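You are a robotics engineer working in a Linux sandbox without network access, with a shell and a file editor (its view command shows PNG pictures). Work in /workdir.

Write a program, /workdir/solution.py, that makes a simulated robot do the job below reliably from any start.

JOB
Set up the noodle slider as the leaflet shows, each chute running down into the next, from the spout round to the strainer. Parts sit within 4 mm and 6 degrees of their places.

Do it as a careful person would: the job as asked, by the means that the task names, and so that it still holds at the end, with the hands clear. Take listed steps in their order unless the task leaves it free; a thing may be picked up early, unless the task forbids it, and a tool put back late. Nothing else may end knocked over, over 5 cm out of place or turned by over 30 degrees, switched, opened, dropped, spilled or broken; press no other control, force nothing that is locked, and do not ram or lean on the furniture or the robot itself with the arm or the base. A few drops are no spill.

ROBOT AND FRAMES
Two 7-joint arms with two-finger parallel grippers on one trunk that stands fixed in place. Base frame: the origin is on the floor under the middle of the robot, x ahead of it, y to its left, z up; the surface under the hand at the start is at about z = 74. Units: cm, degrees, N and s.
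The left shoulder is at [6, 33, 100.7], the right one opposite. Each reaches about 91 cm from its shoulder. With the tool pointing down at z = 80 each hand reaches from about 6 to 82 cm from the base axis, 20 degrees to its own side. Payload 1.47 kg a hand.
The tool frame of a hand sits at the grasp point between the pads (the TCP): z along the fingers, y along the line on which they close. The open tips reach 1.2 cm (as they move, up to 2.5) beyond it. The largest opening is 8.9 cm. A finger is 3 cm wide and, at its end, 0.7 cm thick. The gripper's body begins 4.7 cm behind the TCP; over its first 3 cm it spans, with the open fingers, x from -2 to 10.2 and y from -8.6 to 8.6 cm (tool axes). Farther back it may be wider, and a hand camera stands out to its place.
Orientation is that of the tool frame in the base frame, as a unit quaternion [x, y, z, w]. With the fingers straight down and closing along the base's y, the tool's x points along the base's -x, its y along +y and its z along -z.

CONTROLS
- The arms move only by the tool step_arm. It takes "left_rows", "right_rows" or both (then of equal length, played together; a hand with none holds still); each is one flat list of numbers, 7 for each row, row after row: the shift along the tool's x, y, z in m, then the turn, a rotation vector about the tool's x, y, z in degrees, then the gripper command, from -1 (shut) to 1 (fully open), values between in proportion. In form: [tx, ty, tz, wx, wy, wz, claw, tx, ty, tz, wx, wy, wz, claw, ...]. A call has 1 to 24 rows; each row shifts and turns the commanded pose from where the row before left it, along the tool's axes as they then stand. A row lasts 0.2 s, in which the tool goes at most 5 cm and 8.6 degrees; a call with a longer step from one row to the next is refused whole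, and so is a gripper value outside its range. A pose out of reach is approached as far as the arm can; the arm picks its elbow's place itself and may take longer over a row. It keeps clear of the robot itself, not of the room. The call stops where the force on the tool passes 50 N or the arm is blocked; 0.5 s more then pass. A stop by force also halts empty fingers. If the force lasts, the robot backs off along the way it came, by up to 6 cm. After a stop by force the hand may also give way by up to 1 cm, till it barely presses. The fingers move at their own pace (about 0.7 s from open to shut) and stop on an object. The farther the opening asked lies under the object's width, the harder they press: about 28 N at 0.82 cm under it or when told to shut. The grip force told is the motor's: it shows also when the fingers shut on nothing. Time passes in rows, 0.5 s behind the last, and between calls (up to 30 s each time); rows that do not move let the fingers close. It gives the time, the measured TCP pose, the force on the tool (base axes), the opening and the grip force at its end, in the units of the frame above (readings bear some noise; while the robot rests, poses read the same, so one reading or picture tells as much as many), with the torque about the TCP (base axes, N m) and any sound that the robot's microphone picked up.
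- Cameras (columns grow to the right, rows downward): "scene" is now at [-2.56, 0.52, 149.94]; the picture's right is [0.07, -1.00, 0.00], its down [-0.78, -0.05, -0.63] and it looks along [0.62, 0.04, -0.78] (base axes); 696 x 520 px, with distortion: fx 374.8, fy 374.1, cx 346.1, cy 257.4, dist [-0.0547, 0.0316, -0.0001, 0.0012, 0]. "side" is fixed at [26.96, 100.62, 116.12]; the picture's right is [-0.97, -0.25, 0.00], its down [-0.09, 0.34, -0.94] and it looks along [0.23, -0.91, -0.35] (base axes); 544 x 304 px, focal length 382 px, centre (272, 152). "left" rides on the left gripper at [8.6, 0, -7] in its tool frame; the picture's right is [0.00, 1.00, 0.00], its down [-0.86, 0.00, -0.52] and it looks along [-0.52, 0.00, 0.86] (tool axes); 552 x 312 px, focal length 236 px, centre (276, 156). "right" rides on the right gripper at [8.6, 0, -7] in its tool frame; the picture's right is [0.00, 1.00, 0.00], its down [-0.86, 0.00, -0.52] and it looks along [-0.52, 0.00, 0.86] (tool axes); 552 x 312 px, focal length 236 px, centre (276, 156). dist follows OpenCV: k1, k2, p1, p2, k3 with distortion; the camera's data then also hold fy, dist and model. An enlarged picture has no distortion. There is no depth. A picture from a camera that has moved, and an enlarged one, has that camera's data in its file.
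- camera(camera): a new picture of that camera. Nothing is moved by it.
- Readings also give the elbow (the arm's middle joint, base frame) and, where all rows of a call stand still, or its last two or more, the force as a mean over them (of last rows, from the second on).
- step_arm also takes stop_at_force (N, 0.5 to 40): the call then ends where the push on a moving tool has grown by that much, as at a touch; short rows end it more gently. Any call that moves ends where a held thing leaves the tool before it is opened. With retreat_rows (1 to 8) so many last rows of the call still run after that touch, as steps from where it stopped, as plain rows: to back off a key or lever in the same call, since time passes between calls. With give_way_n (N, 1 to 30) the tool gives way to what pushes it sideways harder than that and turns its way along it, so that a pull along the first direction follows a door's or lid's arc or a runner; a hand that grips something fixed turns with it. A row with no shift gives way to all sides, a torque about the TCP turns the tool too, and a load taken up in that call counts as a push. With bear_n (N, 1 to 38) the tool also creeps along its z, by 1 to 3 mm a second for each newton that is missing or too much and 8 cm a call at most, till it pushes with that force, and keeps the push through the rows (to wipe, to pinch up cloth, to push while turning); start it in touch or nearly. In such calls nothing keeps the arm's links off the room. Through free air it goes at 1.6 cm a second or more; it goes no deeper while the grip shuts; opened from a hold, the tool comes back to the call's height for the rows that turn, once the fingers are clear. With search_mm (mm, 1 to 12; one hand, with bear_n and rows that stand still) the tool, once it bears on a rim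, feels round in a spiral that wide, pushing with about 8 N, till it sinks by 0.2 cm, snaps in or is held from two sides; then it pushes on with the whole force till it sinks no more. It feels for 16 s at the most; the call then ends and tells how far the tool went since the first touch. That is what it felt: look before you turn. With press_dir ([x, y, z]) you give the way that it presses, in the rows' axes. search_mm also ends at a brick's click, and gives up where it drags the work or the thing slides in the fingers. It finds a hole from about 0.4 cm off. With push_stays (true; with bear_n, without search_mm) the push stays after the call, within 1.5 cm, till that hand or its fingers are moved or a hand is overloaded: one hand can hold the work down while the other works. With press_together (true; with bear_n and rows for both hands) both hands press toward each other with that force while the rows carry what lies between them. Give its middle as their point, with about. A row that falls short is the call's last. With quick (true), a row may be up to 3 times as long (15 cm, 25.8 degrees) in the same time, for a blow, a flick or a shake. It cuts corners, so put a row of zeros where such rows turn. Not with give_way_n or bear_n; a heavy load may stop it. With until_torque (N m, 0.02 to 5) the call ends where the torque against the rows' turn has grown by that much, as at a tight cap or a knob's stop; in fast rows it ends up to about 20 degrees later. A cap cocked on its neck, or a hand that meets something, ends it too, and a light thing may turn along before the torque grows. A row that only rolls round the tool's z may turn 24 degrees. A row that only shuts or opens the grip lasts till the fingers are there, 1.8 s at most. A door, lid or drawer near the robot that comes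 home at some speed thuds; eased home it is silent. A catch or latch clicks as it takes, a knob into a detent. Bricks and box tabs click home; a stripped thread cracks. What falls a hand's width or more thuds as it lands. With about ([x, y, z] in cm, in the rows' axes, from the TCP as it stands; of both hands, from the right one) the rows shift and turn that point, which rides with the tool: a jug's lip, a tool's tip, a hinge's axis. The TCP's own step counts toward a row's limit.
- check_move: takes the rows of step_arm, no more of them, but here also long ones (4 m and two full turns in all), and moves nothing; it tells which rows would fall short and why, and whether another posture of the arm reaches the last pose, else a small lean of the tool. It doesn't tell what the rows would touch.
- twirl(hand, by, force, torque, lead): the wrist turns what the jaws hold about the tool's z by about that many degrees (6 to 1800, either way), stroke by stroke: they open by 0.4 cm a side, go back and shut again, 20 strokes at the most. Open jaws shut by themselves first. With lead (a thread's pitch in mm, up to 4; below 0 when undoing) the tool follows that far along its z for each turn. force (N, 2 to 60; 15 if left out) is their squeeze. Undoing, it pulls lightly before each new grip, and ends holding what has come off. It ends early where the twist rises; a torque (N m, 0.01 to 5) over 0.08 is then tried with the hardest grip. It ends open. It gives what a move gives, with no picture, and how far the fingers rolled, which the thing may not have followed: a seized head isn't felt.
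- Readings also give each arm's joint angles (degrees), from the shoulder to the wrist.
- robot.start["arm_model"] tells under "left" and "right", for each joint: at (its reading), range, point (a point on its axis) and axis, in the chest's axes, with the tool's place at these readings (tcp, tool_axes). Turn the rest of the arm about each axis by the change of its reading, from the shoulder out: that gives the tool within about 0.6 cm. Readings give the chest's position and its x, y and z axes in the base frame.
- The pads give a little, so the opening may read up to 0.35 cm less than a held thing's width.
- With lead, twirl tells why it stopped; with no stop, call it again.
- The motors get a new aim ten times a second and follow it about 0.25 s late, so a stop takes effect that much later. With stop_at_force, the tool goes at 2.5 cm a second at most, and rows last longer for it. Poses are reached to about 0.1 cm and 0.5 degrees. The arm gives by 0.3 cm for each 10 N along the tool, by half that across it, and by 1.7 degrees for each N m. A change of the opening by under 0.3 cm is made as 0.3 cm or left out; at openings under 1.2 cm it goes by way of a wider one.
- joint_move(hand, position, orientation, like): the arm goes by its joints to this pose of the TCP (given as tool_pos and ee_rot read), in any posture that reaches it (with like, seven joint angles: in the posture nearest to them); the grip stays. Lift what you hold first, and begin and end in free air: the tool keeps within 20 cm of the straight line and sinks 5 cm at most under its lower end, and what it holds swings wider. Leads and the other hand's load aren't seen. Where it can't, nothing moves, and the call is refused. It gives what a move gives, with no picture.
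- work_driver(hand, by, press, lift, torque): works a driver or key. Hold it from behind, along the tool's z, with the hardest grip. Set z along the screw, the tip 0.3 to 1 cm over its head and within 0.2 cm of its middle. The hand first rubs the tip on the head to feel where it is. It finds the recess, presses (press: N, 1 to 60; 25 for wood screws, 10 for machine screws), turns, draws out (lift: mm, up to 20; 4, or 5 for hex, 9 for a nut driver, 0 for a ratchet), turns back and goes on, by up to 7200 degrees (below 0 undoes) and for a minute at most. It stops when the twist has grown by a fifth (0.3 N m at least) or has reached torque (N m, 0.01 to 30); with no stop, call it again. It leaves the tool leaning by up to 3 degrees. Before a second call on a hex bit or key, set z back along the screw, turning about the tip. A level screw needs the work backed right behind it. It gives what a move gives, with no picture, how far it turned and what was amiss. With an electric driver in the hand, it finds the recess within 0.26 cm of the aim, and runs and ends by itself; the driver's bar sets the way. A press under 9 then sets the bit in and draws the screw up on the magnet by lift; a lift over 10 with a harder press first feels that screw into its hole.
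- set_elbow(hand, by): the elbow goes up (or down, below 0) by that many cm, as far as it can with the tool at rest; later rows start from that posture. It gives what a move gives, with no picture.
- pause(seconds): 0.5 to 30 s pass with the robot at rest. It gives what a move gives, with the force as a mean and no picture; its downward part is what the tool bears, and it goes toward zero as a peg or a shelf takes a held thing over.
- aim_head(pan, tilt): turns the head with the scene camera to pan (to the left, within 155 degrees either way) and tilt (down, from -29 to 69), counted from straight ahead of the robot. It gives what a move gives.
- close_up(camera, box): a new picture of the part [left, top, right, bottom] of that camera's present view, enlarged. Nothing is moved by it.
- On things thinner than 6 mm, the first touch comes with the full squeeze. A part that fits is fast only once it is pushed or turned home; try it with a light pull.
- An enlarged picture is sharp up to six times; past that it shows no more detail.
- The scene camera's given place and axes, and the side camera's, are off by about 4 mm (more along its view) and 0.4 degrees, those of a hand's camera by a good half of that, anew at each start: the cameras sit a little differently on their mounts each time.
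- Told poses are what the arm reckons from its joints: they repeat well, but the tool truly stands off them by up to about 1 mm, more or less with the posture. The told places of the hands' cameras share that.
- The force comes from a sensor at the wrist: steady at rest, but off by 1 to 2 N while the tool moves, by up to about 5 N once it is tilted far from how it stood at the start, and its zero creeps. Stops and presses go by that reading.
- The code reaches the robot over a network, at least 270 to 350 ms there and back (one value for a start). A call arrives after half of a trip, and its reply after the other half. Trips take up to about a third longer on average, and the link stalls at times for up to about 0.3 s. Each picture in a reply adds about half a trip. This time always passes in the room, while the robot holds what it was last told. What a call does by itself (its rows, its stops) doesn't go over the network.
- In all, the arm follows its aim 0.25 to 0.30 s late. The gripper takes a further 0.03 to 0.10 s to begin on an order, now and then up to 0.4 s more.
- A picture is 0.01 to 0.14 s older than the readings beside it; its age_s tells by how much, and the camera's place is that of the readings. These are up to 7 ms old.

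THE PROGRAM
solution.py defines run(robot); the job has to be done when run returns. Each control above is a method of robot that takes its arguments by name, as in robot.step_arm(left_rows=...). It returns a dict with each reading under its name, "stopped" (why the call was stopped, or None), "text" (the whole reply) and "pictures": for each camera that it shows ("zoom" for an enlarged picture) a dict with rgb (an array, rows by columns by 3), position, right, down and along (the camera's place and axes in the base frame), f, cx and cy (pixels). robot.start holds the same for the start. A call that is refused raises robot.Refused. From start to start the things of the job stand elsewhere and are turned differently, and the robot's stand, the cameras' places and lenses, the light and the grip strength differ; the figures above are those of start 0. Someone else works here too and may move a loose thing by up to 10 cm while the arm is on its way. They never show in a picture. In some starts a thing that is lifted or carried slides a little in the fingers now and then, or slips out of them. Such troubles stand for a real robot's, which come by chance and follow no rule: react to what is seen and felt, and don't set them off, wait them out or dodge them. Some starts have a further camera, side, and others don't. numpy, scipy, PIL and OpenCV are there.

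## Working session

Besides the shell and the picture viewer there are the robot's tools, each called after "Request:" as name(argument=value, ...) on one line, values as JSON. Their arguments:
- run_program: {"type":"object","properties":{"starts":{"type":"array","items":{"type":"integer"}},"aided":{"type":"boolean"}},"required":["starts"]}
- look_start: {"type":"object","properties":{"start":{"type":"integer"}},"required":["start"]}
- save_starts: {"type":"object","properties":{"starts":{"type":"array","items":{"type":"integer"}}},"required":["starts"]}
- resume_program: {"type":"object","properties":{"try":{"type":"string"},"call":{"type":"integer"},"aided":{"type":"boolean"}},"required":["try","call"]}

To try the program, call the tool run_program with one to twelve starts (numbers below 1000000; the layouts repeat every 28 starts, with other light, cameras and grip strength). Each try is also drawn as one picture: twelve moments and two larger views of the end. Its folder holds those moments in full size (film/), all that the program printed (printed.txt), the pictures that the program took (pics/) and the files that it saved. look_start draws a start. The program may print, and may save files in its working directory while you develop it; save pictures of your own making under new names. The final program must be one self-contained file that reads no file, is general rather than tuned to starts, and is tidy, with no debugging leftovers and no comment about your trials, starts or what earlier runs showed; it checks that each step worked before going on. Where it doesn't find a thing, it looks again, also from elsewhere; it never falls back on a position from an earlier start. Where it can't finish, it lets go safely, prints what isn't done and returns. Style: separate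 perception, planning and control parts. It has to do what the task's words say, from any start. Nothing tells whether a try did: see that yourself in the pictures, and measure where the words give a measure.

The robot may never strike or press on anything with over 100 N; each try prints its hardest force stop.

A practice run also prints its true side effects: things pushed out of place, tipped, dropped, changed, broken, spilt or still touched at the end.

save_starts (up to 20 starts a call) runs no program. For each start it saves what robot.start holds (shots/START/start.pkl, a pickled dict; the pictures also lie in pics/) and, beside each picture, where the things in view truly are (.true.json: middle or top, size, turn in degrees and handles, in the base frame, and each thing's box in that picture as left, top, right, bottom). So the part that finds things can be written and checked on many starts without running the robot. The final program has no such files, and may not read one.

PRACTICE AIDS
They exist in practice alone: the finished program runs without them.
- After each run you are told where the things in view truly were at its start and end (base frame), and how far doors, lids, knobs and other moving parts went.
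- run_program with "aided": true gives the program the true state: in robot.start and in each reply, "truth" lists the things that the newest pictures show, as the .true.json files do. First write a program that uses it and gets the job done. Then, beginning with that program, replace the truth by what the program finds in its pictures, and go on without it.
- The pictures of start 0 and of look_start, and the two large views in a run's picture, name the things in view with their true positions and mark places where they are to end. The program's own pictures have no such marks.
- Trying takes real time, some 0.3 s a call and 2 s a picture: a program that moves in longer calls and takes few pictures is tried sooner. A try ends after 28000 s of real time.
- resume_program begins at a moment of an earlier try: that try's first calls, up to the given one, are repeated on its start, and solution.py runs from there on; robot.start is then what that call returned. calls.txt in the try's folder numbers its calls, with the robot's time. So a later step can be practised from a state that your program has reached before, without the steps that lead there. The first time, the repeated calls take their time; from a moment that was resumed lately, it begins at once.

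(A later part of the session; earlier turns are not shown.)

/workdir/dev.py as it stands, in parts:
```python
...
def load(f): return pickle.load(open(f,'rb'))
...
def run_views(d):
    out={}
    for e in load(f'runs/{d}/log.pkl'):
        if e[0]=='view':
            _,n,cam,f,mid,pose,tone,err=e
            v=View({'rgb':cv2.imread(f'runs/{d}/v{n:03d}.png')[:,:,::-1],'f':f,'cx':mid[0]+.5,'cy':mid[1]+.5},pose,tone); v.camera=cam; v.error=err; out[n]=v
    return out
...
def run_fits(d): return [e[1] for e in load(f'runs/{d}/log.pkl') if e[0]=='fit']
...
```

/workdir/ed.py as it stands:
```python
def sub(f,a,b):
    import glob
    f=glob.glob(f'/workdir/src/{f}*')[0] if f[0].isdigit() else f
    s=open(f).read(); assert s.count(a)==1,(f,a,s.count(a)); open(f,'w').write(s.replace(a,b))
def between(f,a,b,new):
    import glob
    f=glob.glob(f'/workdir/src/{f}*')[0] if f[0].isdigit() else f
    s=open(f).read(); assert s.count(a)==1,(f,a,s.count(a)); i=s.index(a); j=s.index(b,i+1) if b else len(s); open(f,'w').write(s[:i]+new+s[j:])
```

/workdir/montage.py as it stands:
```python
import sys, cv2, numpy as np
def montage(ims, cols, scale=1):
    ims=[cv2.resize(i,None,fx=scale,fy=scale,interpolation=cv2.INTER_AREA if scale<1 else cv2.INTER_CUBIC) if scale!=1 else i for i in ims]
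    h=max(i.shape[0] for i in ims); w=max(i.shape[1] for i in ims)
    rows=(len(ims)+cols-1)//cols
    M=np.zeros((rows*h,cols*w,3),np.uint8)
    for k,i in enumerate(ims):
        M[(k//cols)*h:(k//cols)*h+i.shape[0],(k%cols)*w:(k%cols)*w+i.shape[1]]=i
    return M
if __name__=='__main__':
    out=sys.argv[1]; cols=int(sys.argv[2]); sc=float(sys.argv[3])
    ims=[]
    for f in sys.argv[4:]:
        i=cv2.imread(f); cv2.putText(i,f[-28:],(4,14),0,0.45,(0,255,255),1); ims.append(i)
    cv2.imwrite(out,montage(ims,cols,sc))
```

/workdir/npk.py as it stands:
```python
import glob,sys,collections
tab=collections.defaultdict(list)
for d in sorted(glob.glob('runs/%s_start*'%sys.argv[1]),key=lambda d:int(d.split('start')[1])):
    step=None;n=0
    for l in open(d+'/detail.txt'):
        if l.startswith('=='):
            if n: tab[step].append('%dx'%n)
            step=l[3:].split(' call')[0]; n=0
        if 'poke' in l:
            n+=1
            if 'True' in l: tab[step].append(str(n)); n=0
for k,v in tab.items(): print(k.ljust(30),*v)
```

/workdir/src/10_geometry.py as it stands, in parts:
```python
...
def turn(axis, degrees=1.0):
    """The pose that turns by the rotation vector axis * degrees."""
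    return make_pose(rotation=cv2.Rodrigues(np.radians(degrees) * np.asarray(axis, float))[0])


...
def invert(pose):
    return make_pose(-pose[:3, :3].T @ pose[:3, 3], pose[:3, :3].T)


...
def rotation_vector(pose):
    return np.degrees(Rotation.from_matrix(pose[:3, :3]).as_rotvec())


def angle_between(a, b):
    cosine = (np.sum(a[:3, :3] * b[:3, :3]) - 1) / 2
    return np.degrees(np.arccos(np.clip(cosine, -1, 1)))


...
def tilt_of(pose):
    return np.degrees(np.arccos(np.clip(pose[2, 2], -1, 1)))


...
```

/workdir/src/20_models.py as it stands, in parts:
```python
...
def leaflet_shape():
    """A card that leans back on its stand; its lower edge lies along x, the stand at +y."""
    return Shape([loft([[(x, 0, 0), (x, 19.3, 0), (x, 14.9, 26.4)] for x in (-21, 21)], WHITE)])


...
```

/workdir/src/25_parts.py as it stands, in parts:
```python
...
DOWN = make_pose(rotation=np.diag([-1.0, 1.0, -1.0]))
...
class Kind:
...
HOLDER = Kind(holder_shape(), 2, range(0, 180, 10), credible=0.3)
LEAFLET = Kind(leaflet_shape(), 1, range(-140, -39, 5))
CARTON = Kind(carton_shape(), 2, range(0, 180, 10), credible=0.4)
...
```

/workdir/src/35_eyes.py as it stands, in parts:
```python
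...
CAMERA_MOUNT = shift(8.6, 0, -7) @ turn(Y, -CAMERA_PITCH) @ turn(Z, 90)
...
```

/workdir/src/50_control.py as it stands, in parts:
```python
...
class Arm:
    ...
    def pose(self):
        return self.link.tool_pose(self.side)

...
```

```bash
cd /workdir && python - <<'E'
from ed import *
sub('25','LEAFLET = Kind(leaflet_shape(), 1, range(-140, -39, 5))','LEAFLET = Kind(leaflet_shape(), 1, range(-140, -39, 5), credible=0.7)')
E
python npk.py 039; grep -n -E "^==|!!|HANDOVER|PUT DOWN|HOLD MOVED|locate|traces|SITS|stop at|NOTE" runs/039_start64/detail.txt | cut -c1-190
```

```text
dipping cup                    4 1 2 1 1 1 1 1 1 1 1 1 6 1 1 1 1 1 1
strainer                       1 1 1 1 1 1 1 5 1 1 1
pump                           4 2 4 3 24 1 3 1 2 6 1
shortest pillar                1 1 1 1 1 1 3 1 1 1 1
tallest pillar                 1 1 2 1 1 1 1 1 1 1 1 1
tall pillar                    1 2 1 1 1 1 1 1 1 1 1
short pillar                   1 1 1 1 1 1 1 1 1 1 1
chute on the shortest pillar   1 1 1 1 1 1 1 1 3 1 3
chute on the short pillar      1 1 1 1 2 1 1 1 4 1 1
chute on the tall pillar       1 1 2 1 1 1 1 1 1 1 2
chute on the tallest pillar    1 1 1 1 1 36 2 1 1 1 1 1
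riser pipe                     1 1 2 1 2 1 1 1 1 1 1
spout                          1 1 1 1 4 1 1 1 1 1 3
4:== dipping cup call 44 t 107.1
19:   SITS True [-0.    0.04  0.01] [ 0.3 -0.  -0. ]
21:== strainer call 85 t 192.2
35:   SITS True [-0.06 -0.07  0.06] [-0.3  0.3  1. ]
37:== pump call 126 t 272.9
51:   SITS True [-0.04 -0.07 -0.09] [-0.4 -0.3  0. ]
53:== shortest pillar call 167 t 347.0
61:   stop at call 182 stopped in row 5 (right hand): the held thing left the tool; the commanded pose is now the measured one
62:   !! call 182 the shortest pillar slipped out of the fingers
65:   traces of shortest pillar [[65.5, -7.1, 75.3], [65.6, -7.4, 75.4]]
66:   locate v [68, 69, 70] ('shortest ', 65.6, -7.0, 75.1, 32, 90)
68:== shortest pillar call 208 t 437.6
75:   HANDOVER call 226
87:   stop at call 247 stopped in row 14 (left hand): the held thing left the tool; the commanded pose is now the measured one
88:   !! call 247 the shortest pillar slipped out of the fingers
91:   traces of shortest pillar [[44.9, -6.6, 77.2], [45.1, -6.8, 76.9]]
92:   locate v [88, 89, 90] ('shortest ', 44.9, -6.6, 77.1, 1, 90)
94:== shortest pillar call 271 t 624.2
100:   HANDOVER call 288
119:   SITS True [ 0.02 -0.01  0.04] [-0.1  0.6 -0. ]
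121:== tallest pillar call 337 t 801.5
136:   SITS True [ 0.04 -0.05  0.13] [-0.   0.1 -0.2]
138:== tall pillar call 386 t 890.0
152:   SITS True [ 0.   -0.04  0.1 ] [-0.   0.1  0.5]
154:== short pillar call 437 t 982.8
168:   SITS True [-0.02 -0.07  0.09] [ 0.2  0.2 -0.4]
170:== chute on the shortest pillar call 486 t 1074.7
178:   stop at call 503 stopped in row 7 (right hand): the held thing left the tool; the commanded pose is now the measured one
179:   !! call 503 the chute slipped out of the fingers
182:   traces of chute [[45.2, -22.2, 77.4], [45.9, -21.9, 76.4]]
183:   locate v [177, 178, 179] ('chute', 46.0, -22.6, 75.8, 93, 79)
185:== chute on the shortest pillar call 527 t 1162.2
199:   SITS True [ 0.02 -0.01  0.02] [-0.   0.3 -0. ]
201:== chute on the short pillar call 582 t 1272.1
206:   !! call 594 the chute is no longer between the fingers
209:== chute on the short pillar call 604 t 1310.8
212:   !! call 613 the chute isn't where it should be
215:   traces of chute [[56.4, -19.9, 76.6], [56.4, -19.6, 76.7]]
216:   locate v [220, 221, 222] ('chute', 56.7, -20.1, 76.7, -111, 22)
218:== chute on the short pillar call 638 t 1392.8
232:   SITS True [-0.06  0.01 -0.08] [ 0.1  0.2 -0.1]
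234:== chute on the tall pillar call 686 t 1476.7
240:   HANDOVER call 704
258:   SITS True [0.05 0.02 0.06] [-0.4  0.2  0.4]
260:== chute on the tallest pillar call 757 t 1619.9
310:   !! call 1041 the chute doesn't go in
311:   PUT DOWN call 1041
325:   traces of tallest pillar [[51.8, 3.1, 76.9], [52.0, 3.1, 76.7]]
326:   locate v [313, 314, 315] ('tallest p', 48.6, 1.5, 82.5, -83, 46)
328:== tallest pillar call 1102 t 2244.8
334:   HANDOVER call 1121
336:   HOLD MOVED d[-0.57  0.08  1.07] r[ 0.6 -5.2  0.6]
339:   HOLD MOVED d[-0.58  0.    0.8 ] r[-1.1 -4.4 -0.8]
354:   SITS True [-0.   -0.05  0.11] [-0.1 -0.  -0.1]
356:== chute on the tallest pillar call 1175 t 2422.2
372:   SITS True [0.01 0.05 0.01] [ 0.   0.  -0.2]
374:== riser pipe call 1234 t 2525.0
388:   SITS True [ 0.05 -0.02  0.24] [-0.1  0.3 -1.5]
390:== spout call 1284 t 2604.3
397:   stop at call 1303 stopped in row 7 (left hand): the held thing left the tool; the commanded pose is now the measured one
398:   !! call 1303 the spout slipped out of the fingers
401:   traces of spout [[34.0, 22.2, 77.3], [34.0, 22.3, 77.3]]
402:   locate v [394, 395, 396] ('spout', 34.2, 22.2, 75.9, 105, 0)
404:== spout call 1328 t 2700.6
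418:   SITS True [-0.24  0.16 -0.17] [-0.9 -0.  -0.4]
```

```bash
cd /workdir && sed -n 200,330p runs/039_start64/detail.txt | cut -c1-210
```

```text
   survey v 194 lost [] changed []
== chute on the short pillar call 582 t 1272.1
   seat v [198, 199] q 0.51 f 0.43 s 0.21 c -1.00 d[-0.2   0.12  0.05] r[-0.1 -0.  -0.2]
   measure v [200, 201] q 0.99 f 0.98 s 0.62 c 0.99 d[0.08 0.07 0.06] r[ 0.1 -0.  -0.3]
   plan right cost 0.0 gap 1.80 w 4.20 slant 0 set by right J [  6  30   7  95  -4  56 -49] model J7 -52 elbow off 1
   measure v [202, 203] q 0.12 f 0.06 s 0.02 c 0.00 d[0.03 0.   0.06] r[ 0.1 -0.  -1. ]
   !! call 594 the chute is no longer between the fingers
   opening 7.55 -> 7.55 F [-0.1, -0.1, -0.8] call 595
   survey v 204 lost [] changed [('chute', 56.9, -20.9, 76.4, 76, 0)]
== chute on the short pillar call 604 t 1310.8
   seat v [208, 209] q 0.57 f 0.37 s 0.23 c -1.00 d[ 0.   -0.04  0.  ] r[-0.1 -0.  -0.1]
   measure v [210, 211] q 0.41 f 0.05 s 0.20 c 0.11 d[-0.47  0.11  0.17] r[-0.1  0.  -7.7]
   !! call 613 the chute isn't where it should be
   opening 7.55 -> 7.55 F [-0.4, -0.2, -0.6] call 614
   survey v 212 lost ['chute'] changed []
   traces of chute [[56.4, -19.9, 76.6], [56.4, -19.6, 76.7]]
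   locate v [220, 221, 222] ('chute', 56.7, -20.1, 76.7, -111, 22)
     last fit v [220, 221, 222] q 0.94 f 0.84 s 0.55 c 0.94 d[ 0.01 -0.    0.  ] r[-0.1 -0.1  0. ]
== chute on the short pillar call 638 t 1392.8
   seat v [223, 224] q 0.57 f 0.53 s 0.24 c -1.00 d[0.04 0.02 0.05] r[-0.   0.  -0.5]
   measure v [225, 226] q 0.97 f 0.90 s 0.61 c 0.97 d[ 0.04 -0.02  0.02] r[-0.  -0.4  0.1]
   plan right cost 0.2 gap 1.80 w 4.20 slant 10 set by right J [ 16  24   4 103 -11  61 -43] model J7 -45 elbow off 1
   measure v [227, 228] q 0.98 f 0.92 s 0.61 c 0.98 d[ 0.02  0.   -0.04] r[-0.1 -0.1  0. ]
   opening 0.00 -> 4.14 F [-0.3, -0.4, -0.5] call 652
   set in at [52.34 -6.03 83.62] call 653
   hold v [229, 230] q 0.89 f 0.83 s 0.55 c 0.89 d[ 0.04  0.04 -0.1 ] r[ 0.  -0.2 -0.6]
   hold v [231, 232] q 0.88 f 0.85 s 0.52 c 0.88 d[-0.01 -0.01  0.02] r[-0.1  0.2 -0. ]
   poke True 0.00 aim [0. 0.] touch [-1.29  0.21] <0.6 [ 0.07 -0.02  0.04] a0.3 -0.9 -1.1 -1.1 -1.1 -0.6 -0.8 -0.8 0.6 3.4 6.6 9.6 3.7
   hold v [233, 234] q 0.92 f 0.83 s 0.53 c 0.92 d[ 0.01 -0.03 -0.01] r[-0.3 -0.1 -0. ]
   opening 5.74 -> 5.74 F [0.0, -0.4, -0.9] call 676
   left at J [ 30   4   4 119  -9  47  39] model J7 38 elbow off 0
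   measure v [235, 236] q 0.95 f 0.89 s 0.53 c 0.95 d[-0.07  0.01 -0.08] r[ 0.1  0.2 -0.1]
   SITS True [-0.06  0.01 -0.08] [ 0.1  0.2 -0.1]
   survey v 237 lost [] changed []
== chute on the tall pillar call 686 t 1476.7
   seat v [241, 242] q 0.72 f 0.68 s 0.30 c -1.00 d[-0.02  0.03 -0.13] r[-0.1 -0.  -0.1]
   measure v [243, 244] q 0.96 f 0.92 s 0.44 c 0.96 d[ 0.04 -0.    0.02] r[0.5 0.4 0.4]
   plan right cost 1.3 gap 1.02 w 2.38 slant 11 set by left J [ 11  15   1 118   3  58   7] model J7 7 elbow off 0
   measure v [245, 246] q 0.86 f 0.76 s 0.33 c 0.86 d[-0.05  0.02 -0.03] r[-0.1  1.  -0. ]
   opening 0.00 -> 2.41 F [-0.3, -0.2, -0.4] call 703
   HANDOVER call 704
   hold v [247, 248] q 0.84 f 0.72 s 0.34 c 0.84 d[ 0.14 -0.   -0.16] r[-0.1  0.2  0.2]
   meeting [ 55.   -24.    89.01] cost 4.2 slants 44 44 lean 0
   hold v [249, 250] q 0.82 f 0.78 s 0.30 c 0.82 d[-0.05 -0.03 -0.  ] r[-0.4 -0.1 -0.6]
   measure v [251, 252] q 0.96 f 0.91 s 0.61 c 0.96 d[ 0.02  0.03 -0.01] r[ 0.7 -0.5  0.8]
   plan left cost 0.5 gap 1.43 w 4.20 slant 44 set by left J [ 6 36 42 93 22 30 20] model J7 3 elbow off 8
   measure v [253, 254] q 0.96 f 0.83 s 0.57 c 0.96 d[ 0.   -0.02  0.04] r[-0.3 -0.   0. ]
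   opening 0.00 -> 4.14 F [-0.8, 0.9, -0.1] call 719
   opening 4.01 -> 4.0 F [-0.4, -0.2, -0.8] call 720
   left at J [ -9  15  -9 110  45  78  52] model J7 54 elbow off 1
   set in at [57.92  2.46 87.9 ] call 724
   hold v [255, 256] q 0.94 f 0.79 s 0.58 c 0.94 d[0.04 0.03 0.01] r[-0.1  0.   0.2]
   hold v [257, 258] q 0.94 f 0.74 s 0.57 c 0.94 d[-0.01  0.    0.  ] r[-0.   0.3  0.1]
   poke True 0.00 aim [0. 0.] touch [-1.97  0.01] <0.3 [-0.02  0.08 -0.04] a0.2 -1.0 -0.6 -0.8 -0.6 -0.5 -0.7 0.1 4.3 6.5 9.2 4.3
   hold v [259, 260] q 0.96 f 0.82 s 0.58 c 0.96 d[-0.01  0.    0.  ] r[0.  0.1 0.1]
   opening 5.74 -> 5.74 F [-0.6, 0.8, -0.3] call 747
   left at J [  4  29  36  79 -18  77 -49] model J7 -59 elbow off 5
   measure v [261, 262] q 0.97 f 0.95 s 0.61 c 0.97 d[ 0.04 -0.    0.06] r[-0.4  0.2  0.4]
   SITS True [0.05 0.02 0.06] [-0.4  0.2  0.4]
   survey v 263 lost [] changed [('chute', 41.1, -29.3, 76.6, -95, 0)]
== chute on the tallest pillar call 757 t 1619.9
   seat v [267, 268] q 0.50 f 0.47 s 0.21 c -1.00 d[-0.19  0.07  0.06] r[-0.1 -0.  -0.5]
   measure v [269, 270] q 0.96 f 0.90 s 0.63 c 0.96 d[ 0.1  -0.13 -0.12] r[-0.4  0.1 -0.4]
   plan right cost 0.2 gap 1.80 w 4.20 slant 0 set by right J [ 26 -13 -20 150  -7  43 108] model J7 103 elbow off 2
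   measure v [271, 272] q 0.95 f 0.80 s 0.61 c 0.95 d[0.01 0.01 0.  ] r[ 0. -0.  0.]
   opening 0.00 -> 4.22 F [-0.1, 0.2, -0.9] call 771
   set in at [49.24  7.95 92.6 ] call 772
   hold v [273, 274] q 0.84 f 0.76 s 0.51 c 0.84 d[-0.06 -0.02 -0.09] r[ 0.1 -0.  -1. ]
   hold v [275, 276] q 0.84 f 0.42 s 0.44 c 0.84 d[0.02 0.1  0.09] r[1.1 0.  0.4]
   poke False 1.24 aim [0. 0.] touch [ 1.2  -0.92] <0.2 [-0.03 -0.02  0.04] a0.1 -1.1 -0.8 0.3 3.9 -1.0
   hold v [277, 278] q 0.84 f 0.42 s 0.44 c 0.84 d[-0.01  0.06  0.01] r[ 1.  -0.1 -0. ]
   poke False 1.28 aim [ 0.   -0.04] touch [-0.65 -0.1 ] <0.3 [ 0.02  0.04 -0.04] a0.2 -1.3 -0.9 1.3 4.5 -1.3
   poke False 1.25 aim [0.   0.09] touch [ 1.22 -0.34] <0.3 [-0.02 -0.02  0.05] a0.2 -0.9 -0.7 0.3 3.7 -1.2
   poke False 1.25 aim [ 0.09 -0.04] touch [ 1.82 -0.73] <0.3 [-0.04 -0.06  0.  ] a0.3 -1.1 -1.2 1.9 4.4 -1.0
   poke False 1.25 aim [-0.13  0.  ] touch [1.19 1.34] <0.3 [ 0.03 -0.01  0.02] a0.3 -0.9 -0.9 0.5 3.9 -1.4
   poke False 1.25 aim [0.09 0.09] touch [-0.56  1.98] <0.3 [ 0.03 -0.02  0.04] a0.2 -1.2 -1.0 -0.5 3.5 -1.2
   poke False 1.20 aim [-0.04 -0.13] touch [ 0.39 -0.32] <0.3 [ 0.02 -0.01  0.03] a0.3 -1.2 -0.9 -1.0 2.1 -1.3
   hold v [279, 280] q 0.73 f 0.35 s 0.40 c 0.70 d[ 0.01  0.11 -0.04] r[ 1.1 -0.2 -0. ]
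   poke False 1.20 aim [-0.09  0.13] touch [1.19 1.11] <0.2 [ 0.05 -0.01  0.01] a0.4 -1.1 -1.2 -0.1 3.6 -1.3
   poke False 1.14 aim [ 0.17 -0.04] touch [ 0.6  -4.16] <0.2 [ 0.01 -0.06 -0.05] a0.2 -1.2 -0.9 -0.3 2.5 -0.9
   poke False 1.14 aim [-0.17 -0.09] touch [-0.67 -1.36] <0.2 [ 0.01 -0.07 -0.  ] a0.2 -0.3 -1.0 0.0 3.8 -0.8
   poke False 1.18 aim [ 0.09 -0.17] touch [ 0.01 -1.56] <0.2 [-0.   -0.07  0.04] a0.3 -0.6 -0.8 -0.4 2.3 5.8 -1.1
   poke False 1.19 aim [0.09 0.17] touch [-1.17  1.9 ] <0.2 [ 0.01 -0.01 -0.  ] a0.3 -1.0 -1.2 0.1 3.9 -1.1
   poke False 1.20 aim [-0.17  0.09] touch [ 0.26 -0.52] <0.2 [-0.04 -0.03 -0.05] a0.3 -0.8 -1.0 0.6 4.0 -0.8
   hold v [281, 282] q 0.72 f 0.39 s 0.41 c 0.72 d[-0.    0.07  0.  ] r[ 1.1  0.  -0.1]
   poke False 1.17 aim [0.21 0.09] touch [-1.53  1.35] <0.4 [-0.    0.03 -0.03] a0.2 -0.8 -0.8 -0.6 2.5 -1.1
   poke False 1.11 aim [-0.04 -0.21] touch [ 0.61 -0.77] <0.4 [0.   0.05 0.02] a0.2 -1.1 -0.8 -1.0 2.0 -1.5
   poke False 1.20 aim [-0.04  0.21] touch [-2.8  -2.74] <0.4 [-0.01  0.    0.  ] a0.3 -1.1 -1.0 -0.9 3.4 -0.7
   poke False 1.14 aim [ 0.21 -0.13] touch [2.43 0.49] <0.4 [-0.04  0.03  0.06] a0.3 -1.7 -0.7 -0.7 2.5 -1.4
   poke False 1.18 aim [-0.17 -0.17] touch [-1.81 -2.  ] <0.4 [0.04 0.01 0.04] a0.3 -1.0 -1.2 -1.0 2.0 4.9 -0.9
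   poke False 1.17 aim [-0.26  0.04] touch [0.77 0.  ] <0.4 [0.   0.02 0.01] a0.3 -1.2 -1.3 -0.9 3.1 -1.3
   hold v [283, 284] q 0.74 f 0.41 s 0.41 c 0.74 d[ 0.01  0.05 -0.  ] r[ 0.8 -0.1 -0.1]
   poke False 1.17 aim [0.13 0.26] touch [-1.9  -3.32] <0.4 [0.05 0.03 0.01] a0.3 -1.3 -1.0 -1.4 1.8 -1.5
   poke False 1.16 aim [ 0.09 -0.26] touch [ 0.43 -0.66] <0.4 [ 0.04 -0.    0.04] a0.2 -0.8 -0.6 -0.8 2.0 5.2 -1.2
   poke False 1.19 aim [-0.17  0.21] touch [1.75 0.01] <0.4 [-0.01  0.08 -0.08] a0.2 -1.2 -1.2 -0.5 3.4 -1.1
   poke False 1.21 aim [0.26 0.  ] touch [-0.07  0.86] <0.4 [ 0.02  0.01 -0.07] a0.2 -1.1 -0.8 -0.7 1.9 5.7 -1.3
   poke False 1.14 aim [-0.04  0.  ] touch [0.47 4.29] <0.4 [-0.01 -0.04 -0.02] a0.3 -1.0 -0.8 -0.8 2.1 -1.6
   poke False 1.20 aim [-0.3  -0.13] touch [-0.22 -0.16] <0.4 [ 0.04 -0.03 -0.01] a0.3 -0.7 -0.8 -0.7 2.3 5.8 -1.5
   hold v [285, 286] q 0.82 f 0.38 s 0.43 c 0.76 d[-0.02  0.13  0.05] r[ 2.1  0.5 -0.3]
   poke False 1.19 aim [0.26 0.17] touch [-1.56 -0.78] <0.4 [-0.03  0.05  0.02] a0.3 -1.1 -0.8 -0.3 3.8 -1.4
   poke False 1.18 aim [-0.09 -0.3 ] touch [ 1.18 -1.52] <0.4 [ 0.   -0.01  0.07] a0.5 -1.2 -1.5 -1.5 1.6 4.2 -1.1
   poke False 1.23 aim [-0.04  0.3 ] touch [-0.47 -0.39] <0.4 [-0.05  0.    0.05] a0.3 -1.4 -1.1 -0.8 3.4 -1.1
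   poke False 0.64 aim [ 0.21 -0.21] touch [-0.77 -1.34] <0.4 [-0.01 -0.05  0.  ] a0.3 -1.4 -1.0 -1.1 -1.0 -0.9 1.2 4.3 6.9 10.7 -1.0
   hold v [287, 288] q 0.83 f 0.44 s 0.44 c 0.83 d[-0.01  0.13  0.04] r[ 2.1 -0.1 -0.2]
   poke False 1.22 aim [ 0.21 -0.21] touch [-1.76 -1.66] <0.1 [ 0.   -0.06  0.03] a0.2 -1.3 -1.1 1.3 3.6 -1.5
   poke False 1.61 aim [-0.3   0.17] touch [ 0.43 -0.22] <0.1 [ 0.02 -0.02  0.05] a0.3 -1.1 2.2 -1.1
   poke False 1.49 aim [0.09 0.04] touch [ 0.98 -2.41] <0.1 [0.04 0.02 0.03] a0.3 -1.5 1.9 -1.4
   poke False 1.37 aim [ 0.   -0.13] touch [-0.66 -2.48] <0.1 [-0.05 -0.06  0.02] a0.3 -1.1 -1.1 1.9 4.5 -1.5
   poke False 1.41 aim [ 0.34 -0.04] touch [-1.5  -2.56] <0.1 [0.01 0.01 0.  ] a0.3 -0.9 -0.2 3.2 -1.2
   poke False 1.47 aim [-0.34  0.  ] touch [ 0.86 -1.78] <0.1 [-0.07  0.01 -0.05] a0.3 -1.2 1.8 3.8 -1.4
   !! call 1041 the chute doesn't go in
   PUT DOWN call 1041
   hold v [289, 290] q 0.80 f 0.50 s 0.43 c 0.80 d[0.01 0.09 0.03] r[ 1.5 -0.1 -0.2]
   set in at [ 48.   -28.    74.01] call 1044
   hold v [291, 292] q 0.80 f 0.50 s 0.43 c 0.80 d[0.01 0.05 0.02] r[ 0.8 -0.1 -0.1]
   hold v [293, 294] q 0.88 f 0.76 s 0.57 c 0.88 d[0.02 0.03 0.02] r[ 0.4 -0.1 -0. ]
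   poke True 0.00 aim [0. 0.] touch [ 0.11 -1.12] <0.5 [ 0.    0.01 -0.09] a0.1 -0.9 -1.1 -1.5 -1.2 -1.4 -1.5 -1.3 1.9 7.2 11.4 2.7
   hold v [295, 296] q 0.90 f 0.76 s 0.56 c 0.90 d[-0.01 -0.   -0.  ] r[-0. -0. -0.]
   opening 5.63 -> 5.59 F [-0.3, -0.4, -0.9] call 1066
   left at J [ 32   4 -18 133 -14  47  22] model J7 24 elbow off 1
   opening 6.62 -> 6.59 F [-0.2, -0.5, -1.2] call 1068
   review lost tallest pillar v [298, 299, 300] q 0.08 f 0.05 s 0.02 c 0.00 d[-0.24  0.08 -0.01] r[ 0.  -0.   0.1]
   survey v 297 lost ['tallest pillar'] changed []
   survey v 301 lost ['tallest pillar'] changed []
   survey v 305 lost ['tallest pillar'] changed []
   traces of tallest pillar [[51.8, 3.1, 76.9], [52.0, 3.1, 76.7]]
   locate v [313, 314, 315] ('tallest p', 48.6, 1.5, 82.5, -83, 46)
     last fit v [313, 314, 315] q 0.82 f 0.80 s 0.36 c 0.82 d[-0. -0.  0.] r[-0.  -0.1  0.1]
== tallest pillar call 1102 t 2244.8
   seat v [316, 317] q 0.43 f 0.37 s 0.27 c -1.00 d[-0.06 -0.03 -0.03] r[ 0.  -0.1  0.1]
   measure v [318, 319] q 0.51 f 0.39 s 0.22 c 0.51 d[-0.07  0.08  0.04] r[-0.3 -1.2  0.6]
```

View /workdir/runs/039_start64/film.png

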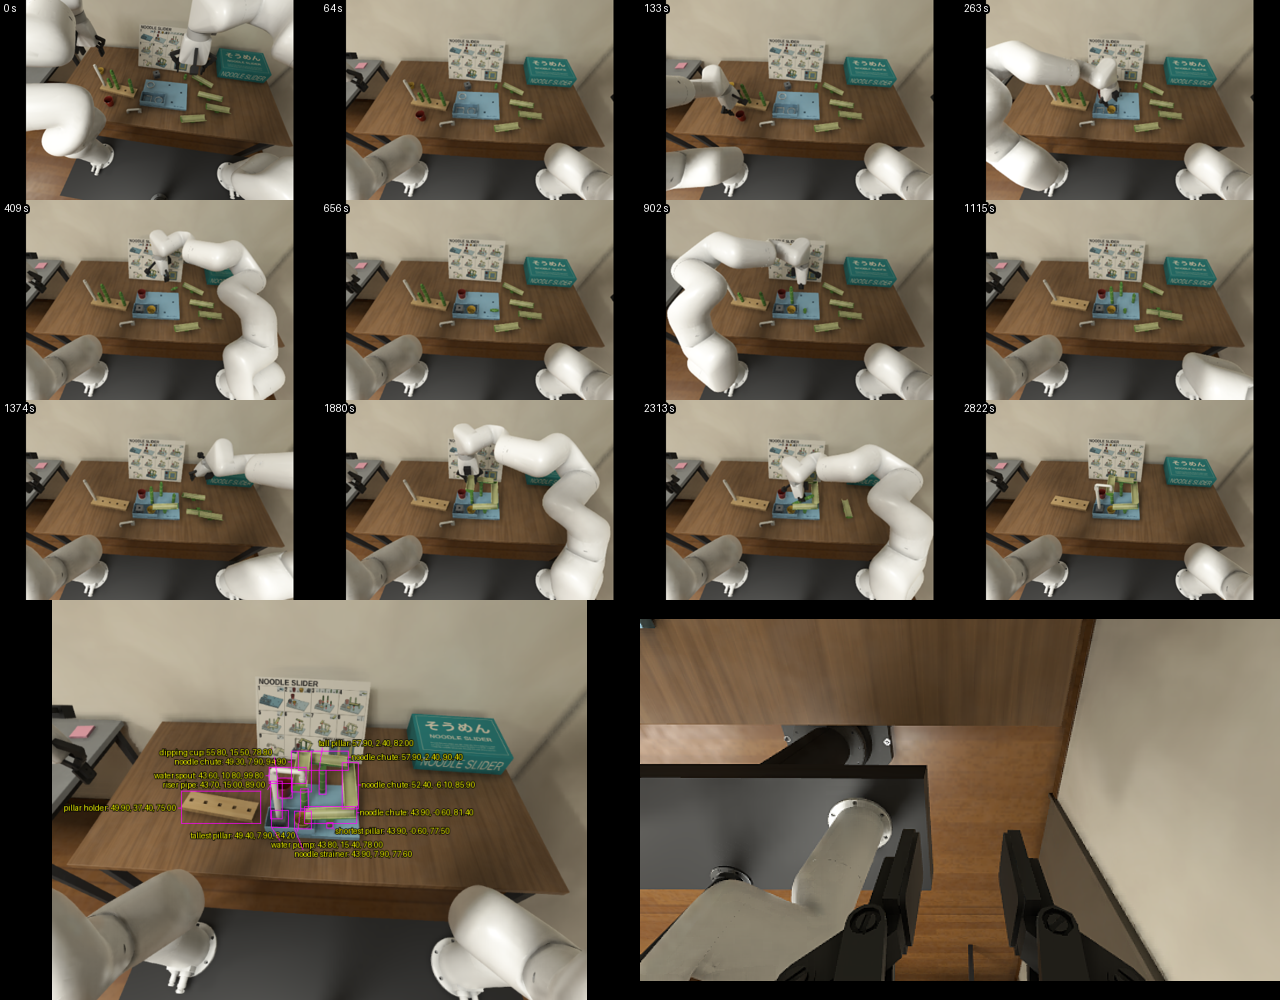

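```bash
cd /workdir && cat sh.py | head -30; python sh.py 2 39/64:273,275,285,293
```

```text
from dev import *
import sys
ims=[]
for a in sys.argv[2:]:
    d,ns=a.split(':'); d='0%s_start%s'%tuple(d.split('/')); V=run_views(d); F=run_fits(d)
    for n in map(int,ns.split(',')):
        rs=[r for r in F if n in r['views'] and r['stage']!='update']
        if not rs: ims.append(overlay(V[n],[],text=str(n))); continue
        r=max(rs,key=lambda r:r['support']); vs,S,o=unpack(r,V)
        ims.append(overlay(V[n],[(S,r['pose'])],o,text='%d %s %s q%.2f c%.2f'%(n,r['stage'],r['shape'],r['quality'],r.get('credit',-1))))
cv2.imwrite('tmp/m1.png',montage(ims,int(sys.argv[1])))
```

View /workdir/tmp/m1.png

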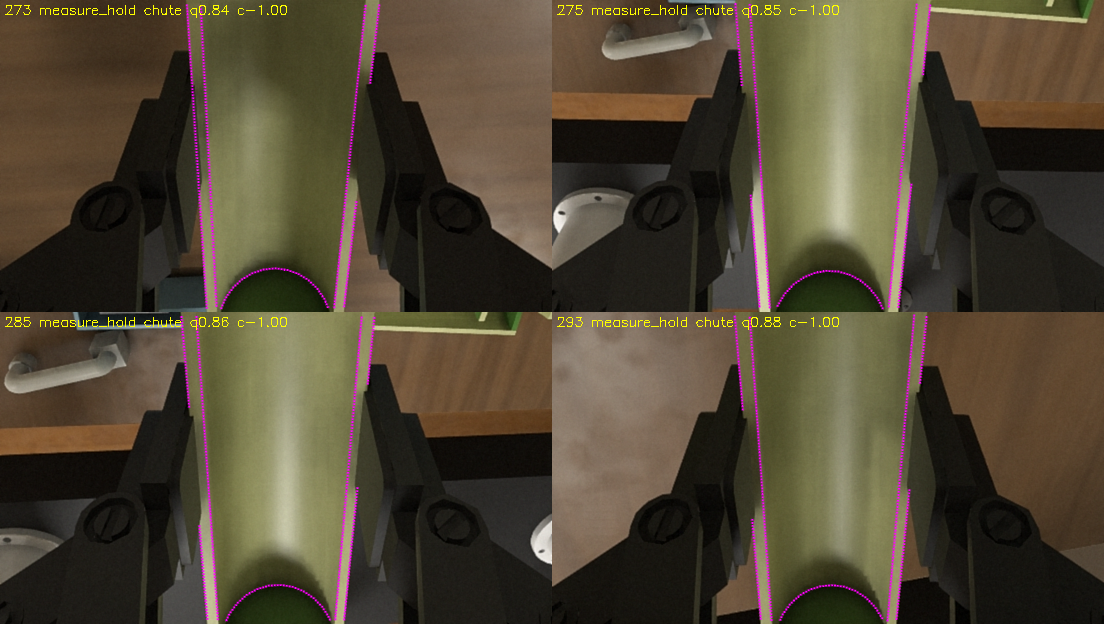

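```bash
cd /workdir && python sh.py 2 39/64:274,276,286,294,267,268
```

```text
(no output)
```

View /workdir/tmp/m1.png

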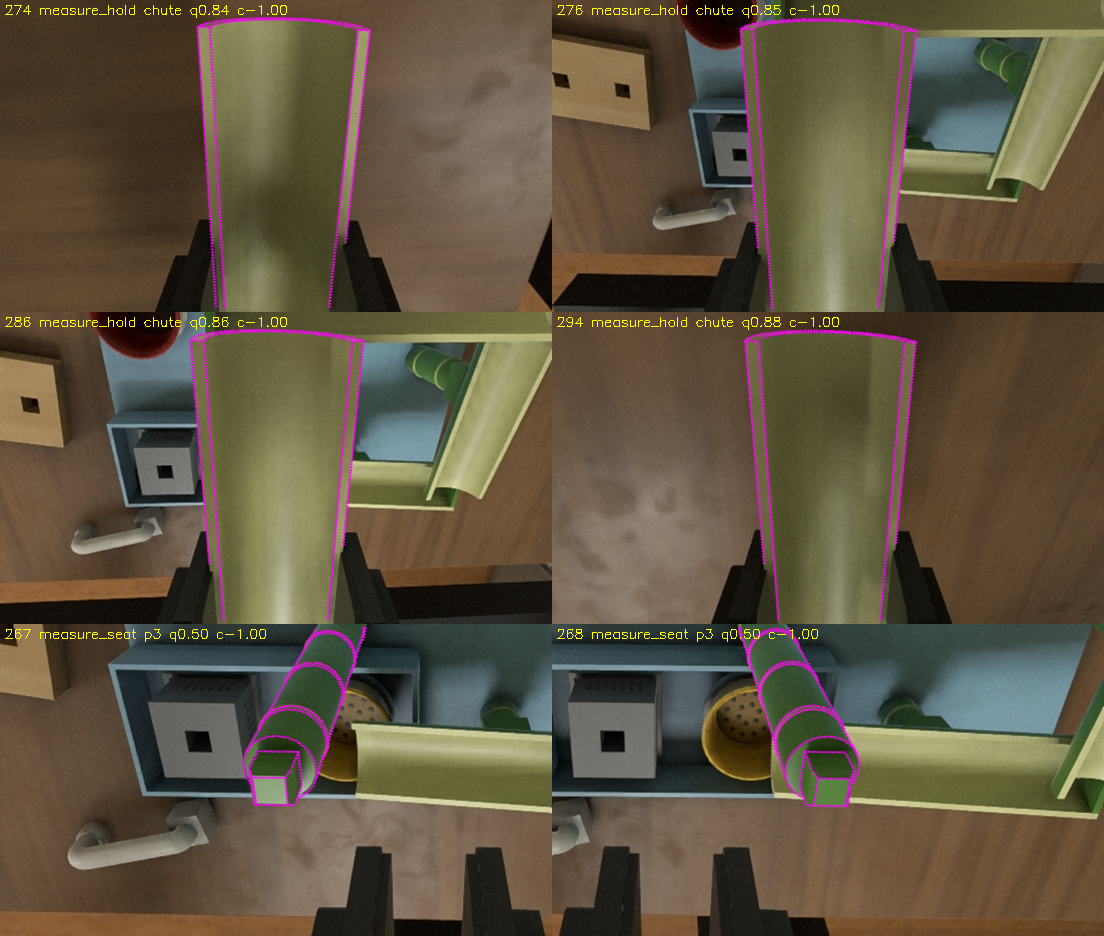

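```bash
cd /workdir && cat > tmp/hd.py <<'E'
from dev import *
d='039_start64'; V=run_views(d); F=run_fits(d)
for n in (271,273,275,277,279,281,283,285,287,289,291,293,295):
    rs=[r for r in F if r['views'][0]==n]
    v=V[n]; tool=v.pose@invert(CAMERA_MOUNT@v.error)
    print(n,'tool',tool[:3,3],'slant %.1f'%(180-tilt_of(tool)))
    for r in rs:
        h=invert(tool)@r['pose']
        print('    ',h[:3,3],rotation_vector(h@invert(DOWN)) if abs(h[0,0]+1)<.5 else rotation_vector(h@turn(Z,180)@invert(DOWN)),'q%.2f f%.2f s%.3f'%(r['quality'],r['firmness'],r['support']),'*' if 'credit' in r else '')
E
./py tmp/hd.py
```

```text
271 tool [ 41.   -29.35  78.79] slant 0.3
     [ 0.05 -0.22  4.74] [0.18 0.18 0.05] q0.95 f0.80 s0.608 *
273 tool [ 41.06 -29.35  82.64] slant 0.2
     [0.03 0.01 4.75] [0.05 0.21 1.  ] q0.84 f0.76 s0.511 *
     [0.03 0.01 4.75] [0.04 0.21 1.  ] q0.84 f0.76 s0.511 
     [0.03 0.01 4.75] [0.04 0.21 1.  ] q0.84 f0.76 s0.511 
     [0.03 0.01 4.75] [0.   0.21 1.  ] q0.84 f0.76 s0.513 
     [0.03 0.02 4.75] [-0.03  0.21  0.99] q0.84 f0.76 s0.511 
     [0.03 0.02 4.75] [-0.05  0.21  0.99] q0.84 f0.76 s0.509 
     [-0.24 -0.53  6.78] [ 2.86 -1.6   0.77] q0.43 f0.13 s0.226 
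275 tool [ 49.18   7.91 101.21] slant 0.2
     [ 0.05 -0.09  4.66] [1.13 0.2  0.61] q0.84 f0.42 s0.439 *
     [ 0.06 -0.24  4.64] [3.57 0.3  0.92] q0.85 f0.44 s0.447 
     [ 0.06 -0.27  4.63] [4.18 0.34 1.  ] q0.85 f0.45 s0.448 
     [ 0.06 -0.23  4.64] [3.53 0.3  0.92] q0.85 f0.44 s0.446 
     [0.22 0.02 4.89] [ 0.07  4.37 -0.42] q0.53 f0.33 s0.300 
     [0.19 0.02 4.88] [ 0.1   4.66 -0.48] q0.51 f0.23 s0.293 
     [-0.42  0.83  6.97] [-5.49 -7.31  1.24] q0.44 f0.27 s0.204 
277 tool [49.04  7.96 99.43] slant 1.0
     [ 0.04 -0.15  4.65] [2.08 0.27 0.66] q0.84 f0.42 s0.439 *
     [ 0.05 -0.26  4.63] [3.85 0.35 0.88] q0.85 f0.46 s0.442 
     [ 0.05 -0.28  4.62] [4.3  0.37 0.94] q0.84 f0.45 s0.441 
     [ 0.05 -0.25  4.63] [3.79 0.34 0.88] q0.85 f0.46 s0.443 
     [ 0.22 -0.02  4.92] [ 0.88  4.48 -0.44] q0.52 f0.34 s0.281 
     [0.24 0.03 4.92] [ 0.04  5.06 -0.63] q0.50 f0.31 s0.274 
     [0.23 0.09 4.94] [-0.77  6.04 -0.92] q0.48 f0.20 s0.266 
279 tool [48.97  7.85 99.43] slant 2.1
     [ 0.06 -0.26  4.69] [3.16 0.46 0.69] q0.73 f0.35 s0.405 *
     [ 0.06 -0.61  4.54] [9.05 0.34 1.44] q0.78 f0.45 s0.429 
     [ 0.07 -0.66  4.51] [9.86 0.43 1.54] q0.78 f0.44 s0.430 
     [ 0.06 -0.61  4.54] [9.04 0.33 1.43] q0.78 f0.46 s0.427 
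     [ 0.17 -0.21  4.94] [ 3.26  3.67 -0.07] q0.51 f0.33 s0.303 
     [ 0.16 -0.17  4.93] [ 2.49  3.99 -0.22] q0.50 f0.28 s0.300 
     [ 0.19 -0.14  4.98] [ 2.31  5.27 -0.54] q0.50 f0.24 s0.283 
281 tool [48.82  8.1  99.48] slant 3.4
     [ 0.05 -0.32  4.68] [4.29 0.45 0.83] q0.72 f0.39 s0.408 *
     [ 0.07 -0.66  4.52] [9.84 0.38 1.53] q0.80 f0.54 s0.436 
     [ 0.07 -0.69  4.5 ] [10.4   0.44  1.59] q0.80 f0.51 s0.435 
     [ 0.07 -0.65  4.52] [9.76 0.37 1.52] q0.80 f0.53 s0.436 
     [ 0.17 -0.24  4.95] [3.75 3.43 0.04] q0.52 f0.34 s0.307 
     [ 0.18 -0.24  4.9 ] [ 3.58  3.95 -0.12] q0.51 f0.32 s0.311 
     [ 0.2  -0.22  4.98] [ 3.64  5.79 -0.48] q0.40 f0.20 s0.259 
283 tool [48.79  8.08 99.43] slant 4.4
     [ 0.06 -0.38  4.68] [5.13 0.56 0.93] q0.74 f0.41 s0.411 *
     [ 0.07 -0.69  4.51] [10.34  0.4   1.59] q0.85 f0.50 s0.448 
     [ 0.07 -0.71  4.49] [10.78  0.46  1.64] q0.80 f0.52 s0.435 
     [ 0.07 -0.68  4.51] [10.26  0.39  1.58] q0.85 f0.53 s0.451 
     [ 0.6  -0.31  4.91] [4.59 2.1  0.47] q0.56 f0.12 s0.346 
     [ 0.19 -0.22  4.93] [ 3.39  4.24 -0.21] q0.51 f0.32 s0.303 
     [ 0.25 -0.15  4.88] [ 2.62  6.35 -0.29] q0.38 f0.21 s0.181 
285 tool [48.76  7.94 99.45] slant 5.0
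     [ 0.05 -0.5   4.61] [7.24 0.06 1.23] q0.82 f0.38 s0.432 *
     [ 0.07 -0.71  4.51] [10.66  0.38  1.64] q0.85 f0.45 s0.452 
     [ 0.07 -0.73  4.49] [11.06  0.43  1.68] q0.86 f0.48 s0.452 
     [ 0.07 -0.7   4.51] [10.59  0.38  1.63] q0.86 f0.49 s0.451 
     [ 0.16 -0.25  5.04] [4.2  3.47 0.06] q0.52 f0.34 s0.292 
     [-0.07 -0.09  5.62] [ 3.45 -0.41  0.97] q0.50 f0.29 s0.285 
     [ 0.24 -0.16  4.98] [ 3.12  6.31 -0.16] q0.36 f0.23 s0.165 
287 tool [49.25  7.88 99.38] slant 6.8
     [ 0.05 -0.63  4.56] [9.31 0.22 1.49] q0.83 f0.44 s0.443 *
     [ 0.06 -0.74  4.49] [11.23  0.45  1.71] q0.84 f0.46 s0.451 
     [ 0.07 -0.76  4.48] [11.51  0.48  1.74] q0.83 f0.45 s0.451 
     [ 0.06 -0.74  4.5 ] [11.17  0.44  1.7 ] q0.83 f0.46 s0.449 
     [-0.07 -0.27  5.49] [6.18 0.23 1.17] q0.53 f0.33 s0.299 
     [-0.09 -0.14  5.57] [4.12 0.11 0.95] q0.54 f0.33 s0.305 
     [-0.19 -0.5   6.26] [ 7.74 -0.69  1.54] q0.47 f0.32 s0.177 
289 tool [ 48.69   8.09 103.13] slant 9.5
     [ 0.06 -0.72  4.52] [10.81  0.37  1.67] q0.80 f0.50 s0.433 *
     [ 0.07 -0.78  4.48] [11.95  0.51  1.8 ] q0.80 f0.49 s0.435 
     [ 0.08 -0.79  4.47] [12.11  0.53  1.81] q0.80 f0.49 s0.434 
     [ 0.07 -0.78  4.48] [11.89  0.5   1.79] q0.80 f0.49 s0.435 
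     [ 0.16 -0.43  5.05] [7.48 4.37 0.16] q0.48 f0.25 s0.277 
     [ 0.16 -0.4   5.07] [6.95 4.43 0.1 ] q0.49 f0.25 s0.276 
     [-0.15 -0.65  6.15] [10.17 -0.6   1.86] q0.49 f0.36 s0.154 
291 tool [ 48.69   8.09 103.13] slant 9.5
     [ 0.07 -0.76  4.49] [11.56  0.46  1.74] q0.80 f0.50 s0.433 *
     [ 0.07 -0.79  4.47] [12.05  0.52  1.8 ] q0.80 f0.50 s0.432 
     [ 0.07 -0.8   4.47] [12.13  0.53  1.81] q0.80 f0.50 s0.433 
     [ 0.07 -0.79  4.47] [12.    0.51  1.79] q0.80 f0.50 s0.431 
     [ 0.07 -0.78  4.48] [11.92  0.5   1.78] q0.80 f0.50 s0.433 
     [ 0.15 -0.43  5.05] [7.44 4.2  0.2 ] q0.48 f0.26 s0.278 
     [-0.14 -0.67  6.14] [10.64 -0.39  1.95] q0.49 f0.35 s0.151 
293 tool [ 47.72 -27.92  82.52] slant 11.6
     [ 0.09 -0.79  4.46] [11.99  0.52  1.78] q0.88 f0.76 s0.567 *
     [ 0.09 -0.8   4.45] [12.25  0.56  1.8 ] q0.88 f0.76 s0.566 
     [ 0.09 -0.81  4.45] [12.29  0.56  1.81] q0.88 f0.76 s0.566 
     [ 0.09 -0.8   4.46] [12.2   0.55  1.8 ] q0.88 f0.77 s0.569 
     [ 0.13 -0.75  4.61] [11.78  1.91  1.31] q0.71 f0.47 s0.475 
     [ 0.18 -0.46  4.89] [7.31 4.24 0.19] q0.56 f0.38 s0.367 
     [-0.14 -1.53  6.61] [16.04  0.17  1.83] q0.44 f0.24 s0.208 
295 tool [ 47.92 -27.71  78.58] slant 12.2
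     [ 0.08 -0.79  4.47] [11.97  0.55  1.79] q0.90 f0.76 s0.561 *
     [ 0.08 -0.79  4.47] [11.96  0.55  1.79] q0.90 f0.76 s0.561 
     [ 0.08 -0.79  4.47] [11.96  0.55  1.79] q0.90 f0.76 s0.561 
     [ 0.08 -0.78  4.47] [11.93  0.54  1.79] q0.90 f0.76 s0.562 
     [ 0.07 -0.55  4.65] [7.93 0.75 1.28] q0.82 f0.57 s0.531 
     [ 0.13 -0.41  4.95] [6.73 3.58 0.34] q0.56 f0.37 s0.369 
     [-0.12 -1.2   6.02] [13.12 -0.81  1.57] q0.51 f0.30 s0.220 
```

```bash
cd /workdir && cat > tmp/hs.py <<'E'
from dev import *
import re,sys
from collections import defaultdict
rows=defaultdict(list)
for d in sorted(d for d in os.listdir('runs') if d[:3] in ('036','037','038','039')):
    L=load(f'runs/{d}/log.pkl'); F=[e[1] for e in L if e[0]=='fit' and e[1]['stage']=='measure_hold']
    V={e[1]:e for e in L if e[0]=='view'}
    lines=open(f'runs/{d}/detail.txt').read().split('\n')
    for i,l in enumerate(lines):
        m=re.match(r'\s+hold v \[(\d+)',l)
        nxt=[x for x in lines[i+1:i+3] if 'HOLD MOVED' not in x][:1]
        if not m or not nxt or 'poke' not in nxt[0]: continue
        n=int(m.group(1)); rs=[r for r in F if r['views'][0]==n]
        if len(rs)<3: continue
        ok='poke True' in nxt[0]
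        ch=[r for r in rs if 'credit' in r][0]; w=max(rs[:3],key=lambda r:r['support'])
        tool=V[n][5]@invert(CAMERA_MOUNT@V[n][7])
        a,b=invert(tool)@ch['pose'],invert(tool)@w['pose']
        off=(w['pose']-ch['pose'])[:3,3]
        rows[str(ch['shape'])[0] if ch['shape'] in('p0','p1','p2','p3') else ch['shape']].append((np.linalg.norm(off[:2]),angle_between(a,b),w['support']/ch['support'],ok,d,n,rotation_vector(b@invert(a))))
for k,r in rows.items():
    print(k,len(r),'ok',sum(x[3] for x in r))
    for lo,hi in ((0,.03),(.03,.06),(.06,.1),(.1,.15),(.15,9)):
        s=[x for x in r if lo<=x[0]<hi]; print('   off %.2f-%.2f n %d ok %d'%(lo,hi,len(s),sum(x[3] for x in s)))
    for x in sorted(r,key=lambda x:-x[0])[:14]:
        if x[0]>.07: print('      %.2f %.1f ratio %.3f'%x[:3],*x[3:])
E
./py tmp/hs.py
```

```text
cup 54 ok 38
   off 0.00-0.03 n 54 ok 38
   off 0.03-0.06 n 0 ok 0
   off 0.06-0.10 n 0 ok 0
   off 0.10-0.15 n 0 ok 0
   off 0.15-9.00 n 0 ok 0
strainer 47 ok 30
   off 0.00-0.03 n 44 ok 28
   off 0.03-0.06 n 1 ok 1
   off 0.06-0.10 n 1 ok 0
   off 0.10-0.15 n 0 ok 0
   off 0.15-9.00 n 1 ok 1
      0.16 1.6 ratio 1.092 True 036_start29 43 [1.19 0.88 0.47]
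      0.09 1.6 ratio 1.011 False 039_start66 41 [ 0.42 -0.22  1.5 ]
pump 63 ok 13
   off 0.00-0.03 n 60 ok 13
   off 0.03-0.06 n 3 ok 0
   off 0.06-0.10 n 0 ok 0
   off 0.10-0.15 n 0 ok 0
   off 0.15-9.00 n 0 ok 0
p 155 ok 120
   off 0.00-0.03 n 153 ok 118
   off 0.03-0.06 n 0 ok 0
   off 0.06-0.10 n 0 ok 0
   off 0.10-0.15 n 1 ok 1
   off 0.15-9.00 n 1 ok 1
      0.36 4.8 ratio 0.351 True 039_start59 96 [ 0.68  0.12 -4.73]
      0.13 1.4 ratio 1.056 True 037_start29 141 [ 0.28  1.35 -0.26]
chute 157 ok 116
   off 0.00-0.03 n 129 ok 102
   off 0.03-0.06 n 10 ok 8
   off 0.06-0.10 n 9 ok 6
   off 0.10-0.15 n 3 ok 0
   off 0.15-9.00 n 6 ok 0
      0.41 6.7 ratio 1.063 False 039_start64 279 [ 6.7  -0.01  0.82]
      0.34 5.6 ratio 1.068 False 039_start64 281 [ 5.56 -0.05  0.67]
      0.32 5.3 ratio 1.089 False 039_start64 283 [ 5.21 -0.14  0.63]
      0.24 3.9 ratio 1.046 False 039_start64 285 [3.82 0.39 0.47]
      0.18 3.1 ratio 1.019 False 039_start64 275 [3.05 0.14 0.38]
      0.18 3.0 ratio 1.012 False 036_start36 171 [2.93 0.08 0.38]
      0.14 2.3 ratio 1.019 False 037_start35 133 [-2.26  0.08 -0.23]
      0.12 1.9 ratio 1.019 False 039_start64 287 [1.92 0.23 0.24]
      0.11 1.8 ratio 1.007 False 039_start64 277 [1.76 0.08 0.22]
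      0.09 1.5 ratio 1.006 True 039_start60 196 [1.53 0.02 0.21]
      0.09 1.5 ratio 1.006 False 036_start36 173 [1.46 0.05 0.19]
      0.08 1.4 ratio 1.020 True 039_start59 168 [-1.37 -0.03  0.12]
      0.08 1.3 ratio 1.000 False 036_start33 130 [1.28 0.01 0.17]
      0.08 1.3 ratio 1.004 False 036_start36 175 [1.27 0.05 0.16]
riser 35 ok 29
   off 0.00-0.03 n 35 ok 29
   off 0.03-0.06 n 0 ok 0
   off 0.06-0.10 n 0 ok 0
   off 0.10-0.15 n 0 ok 0
   off 0.15-9.00 n 0 ok 0
spout 33 ok 27
   off 0.00-0.03 n 33 ok 27
   off 0.03-0.06 n 0 ok 0
   off 0.06-0.10 n 0 ok 0
   off 0.10-0.15 n 0 ok 0
   off 0.15-9.00 n 0 ok 0
```

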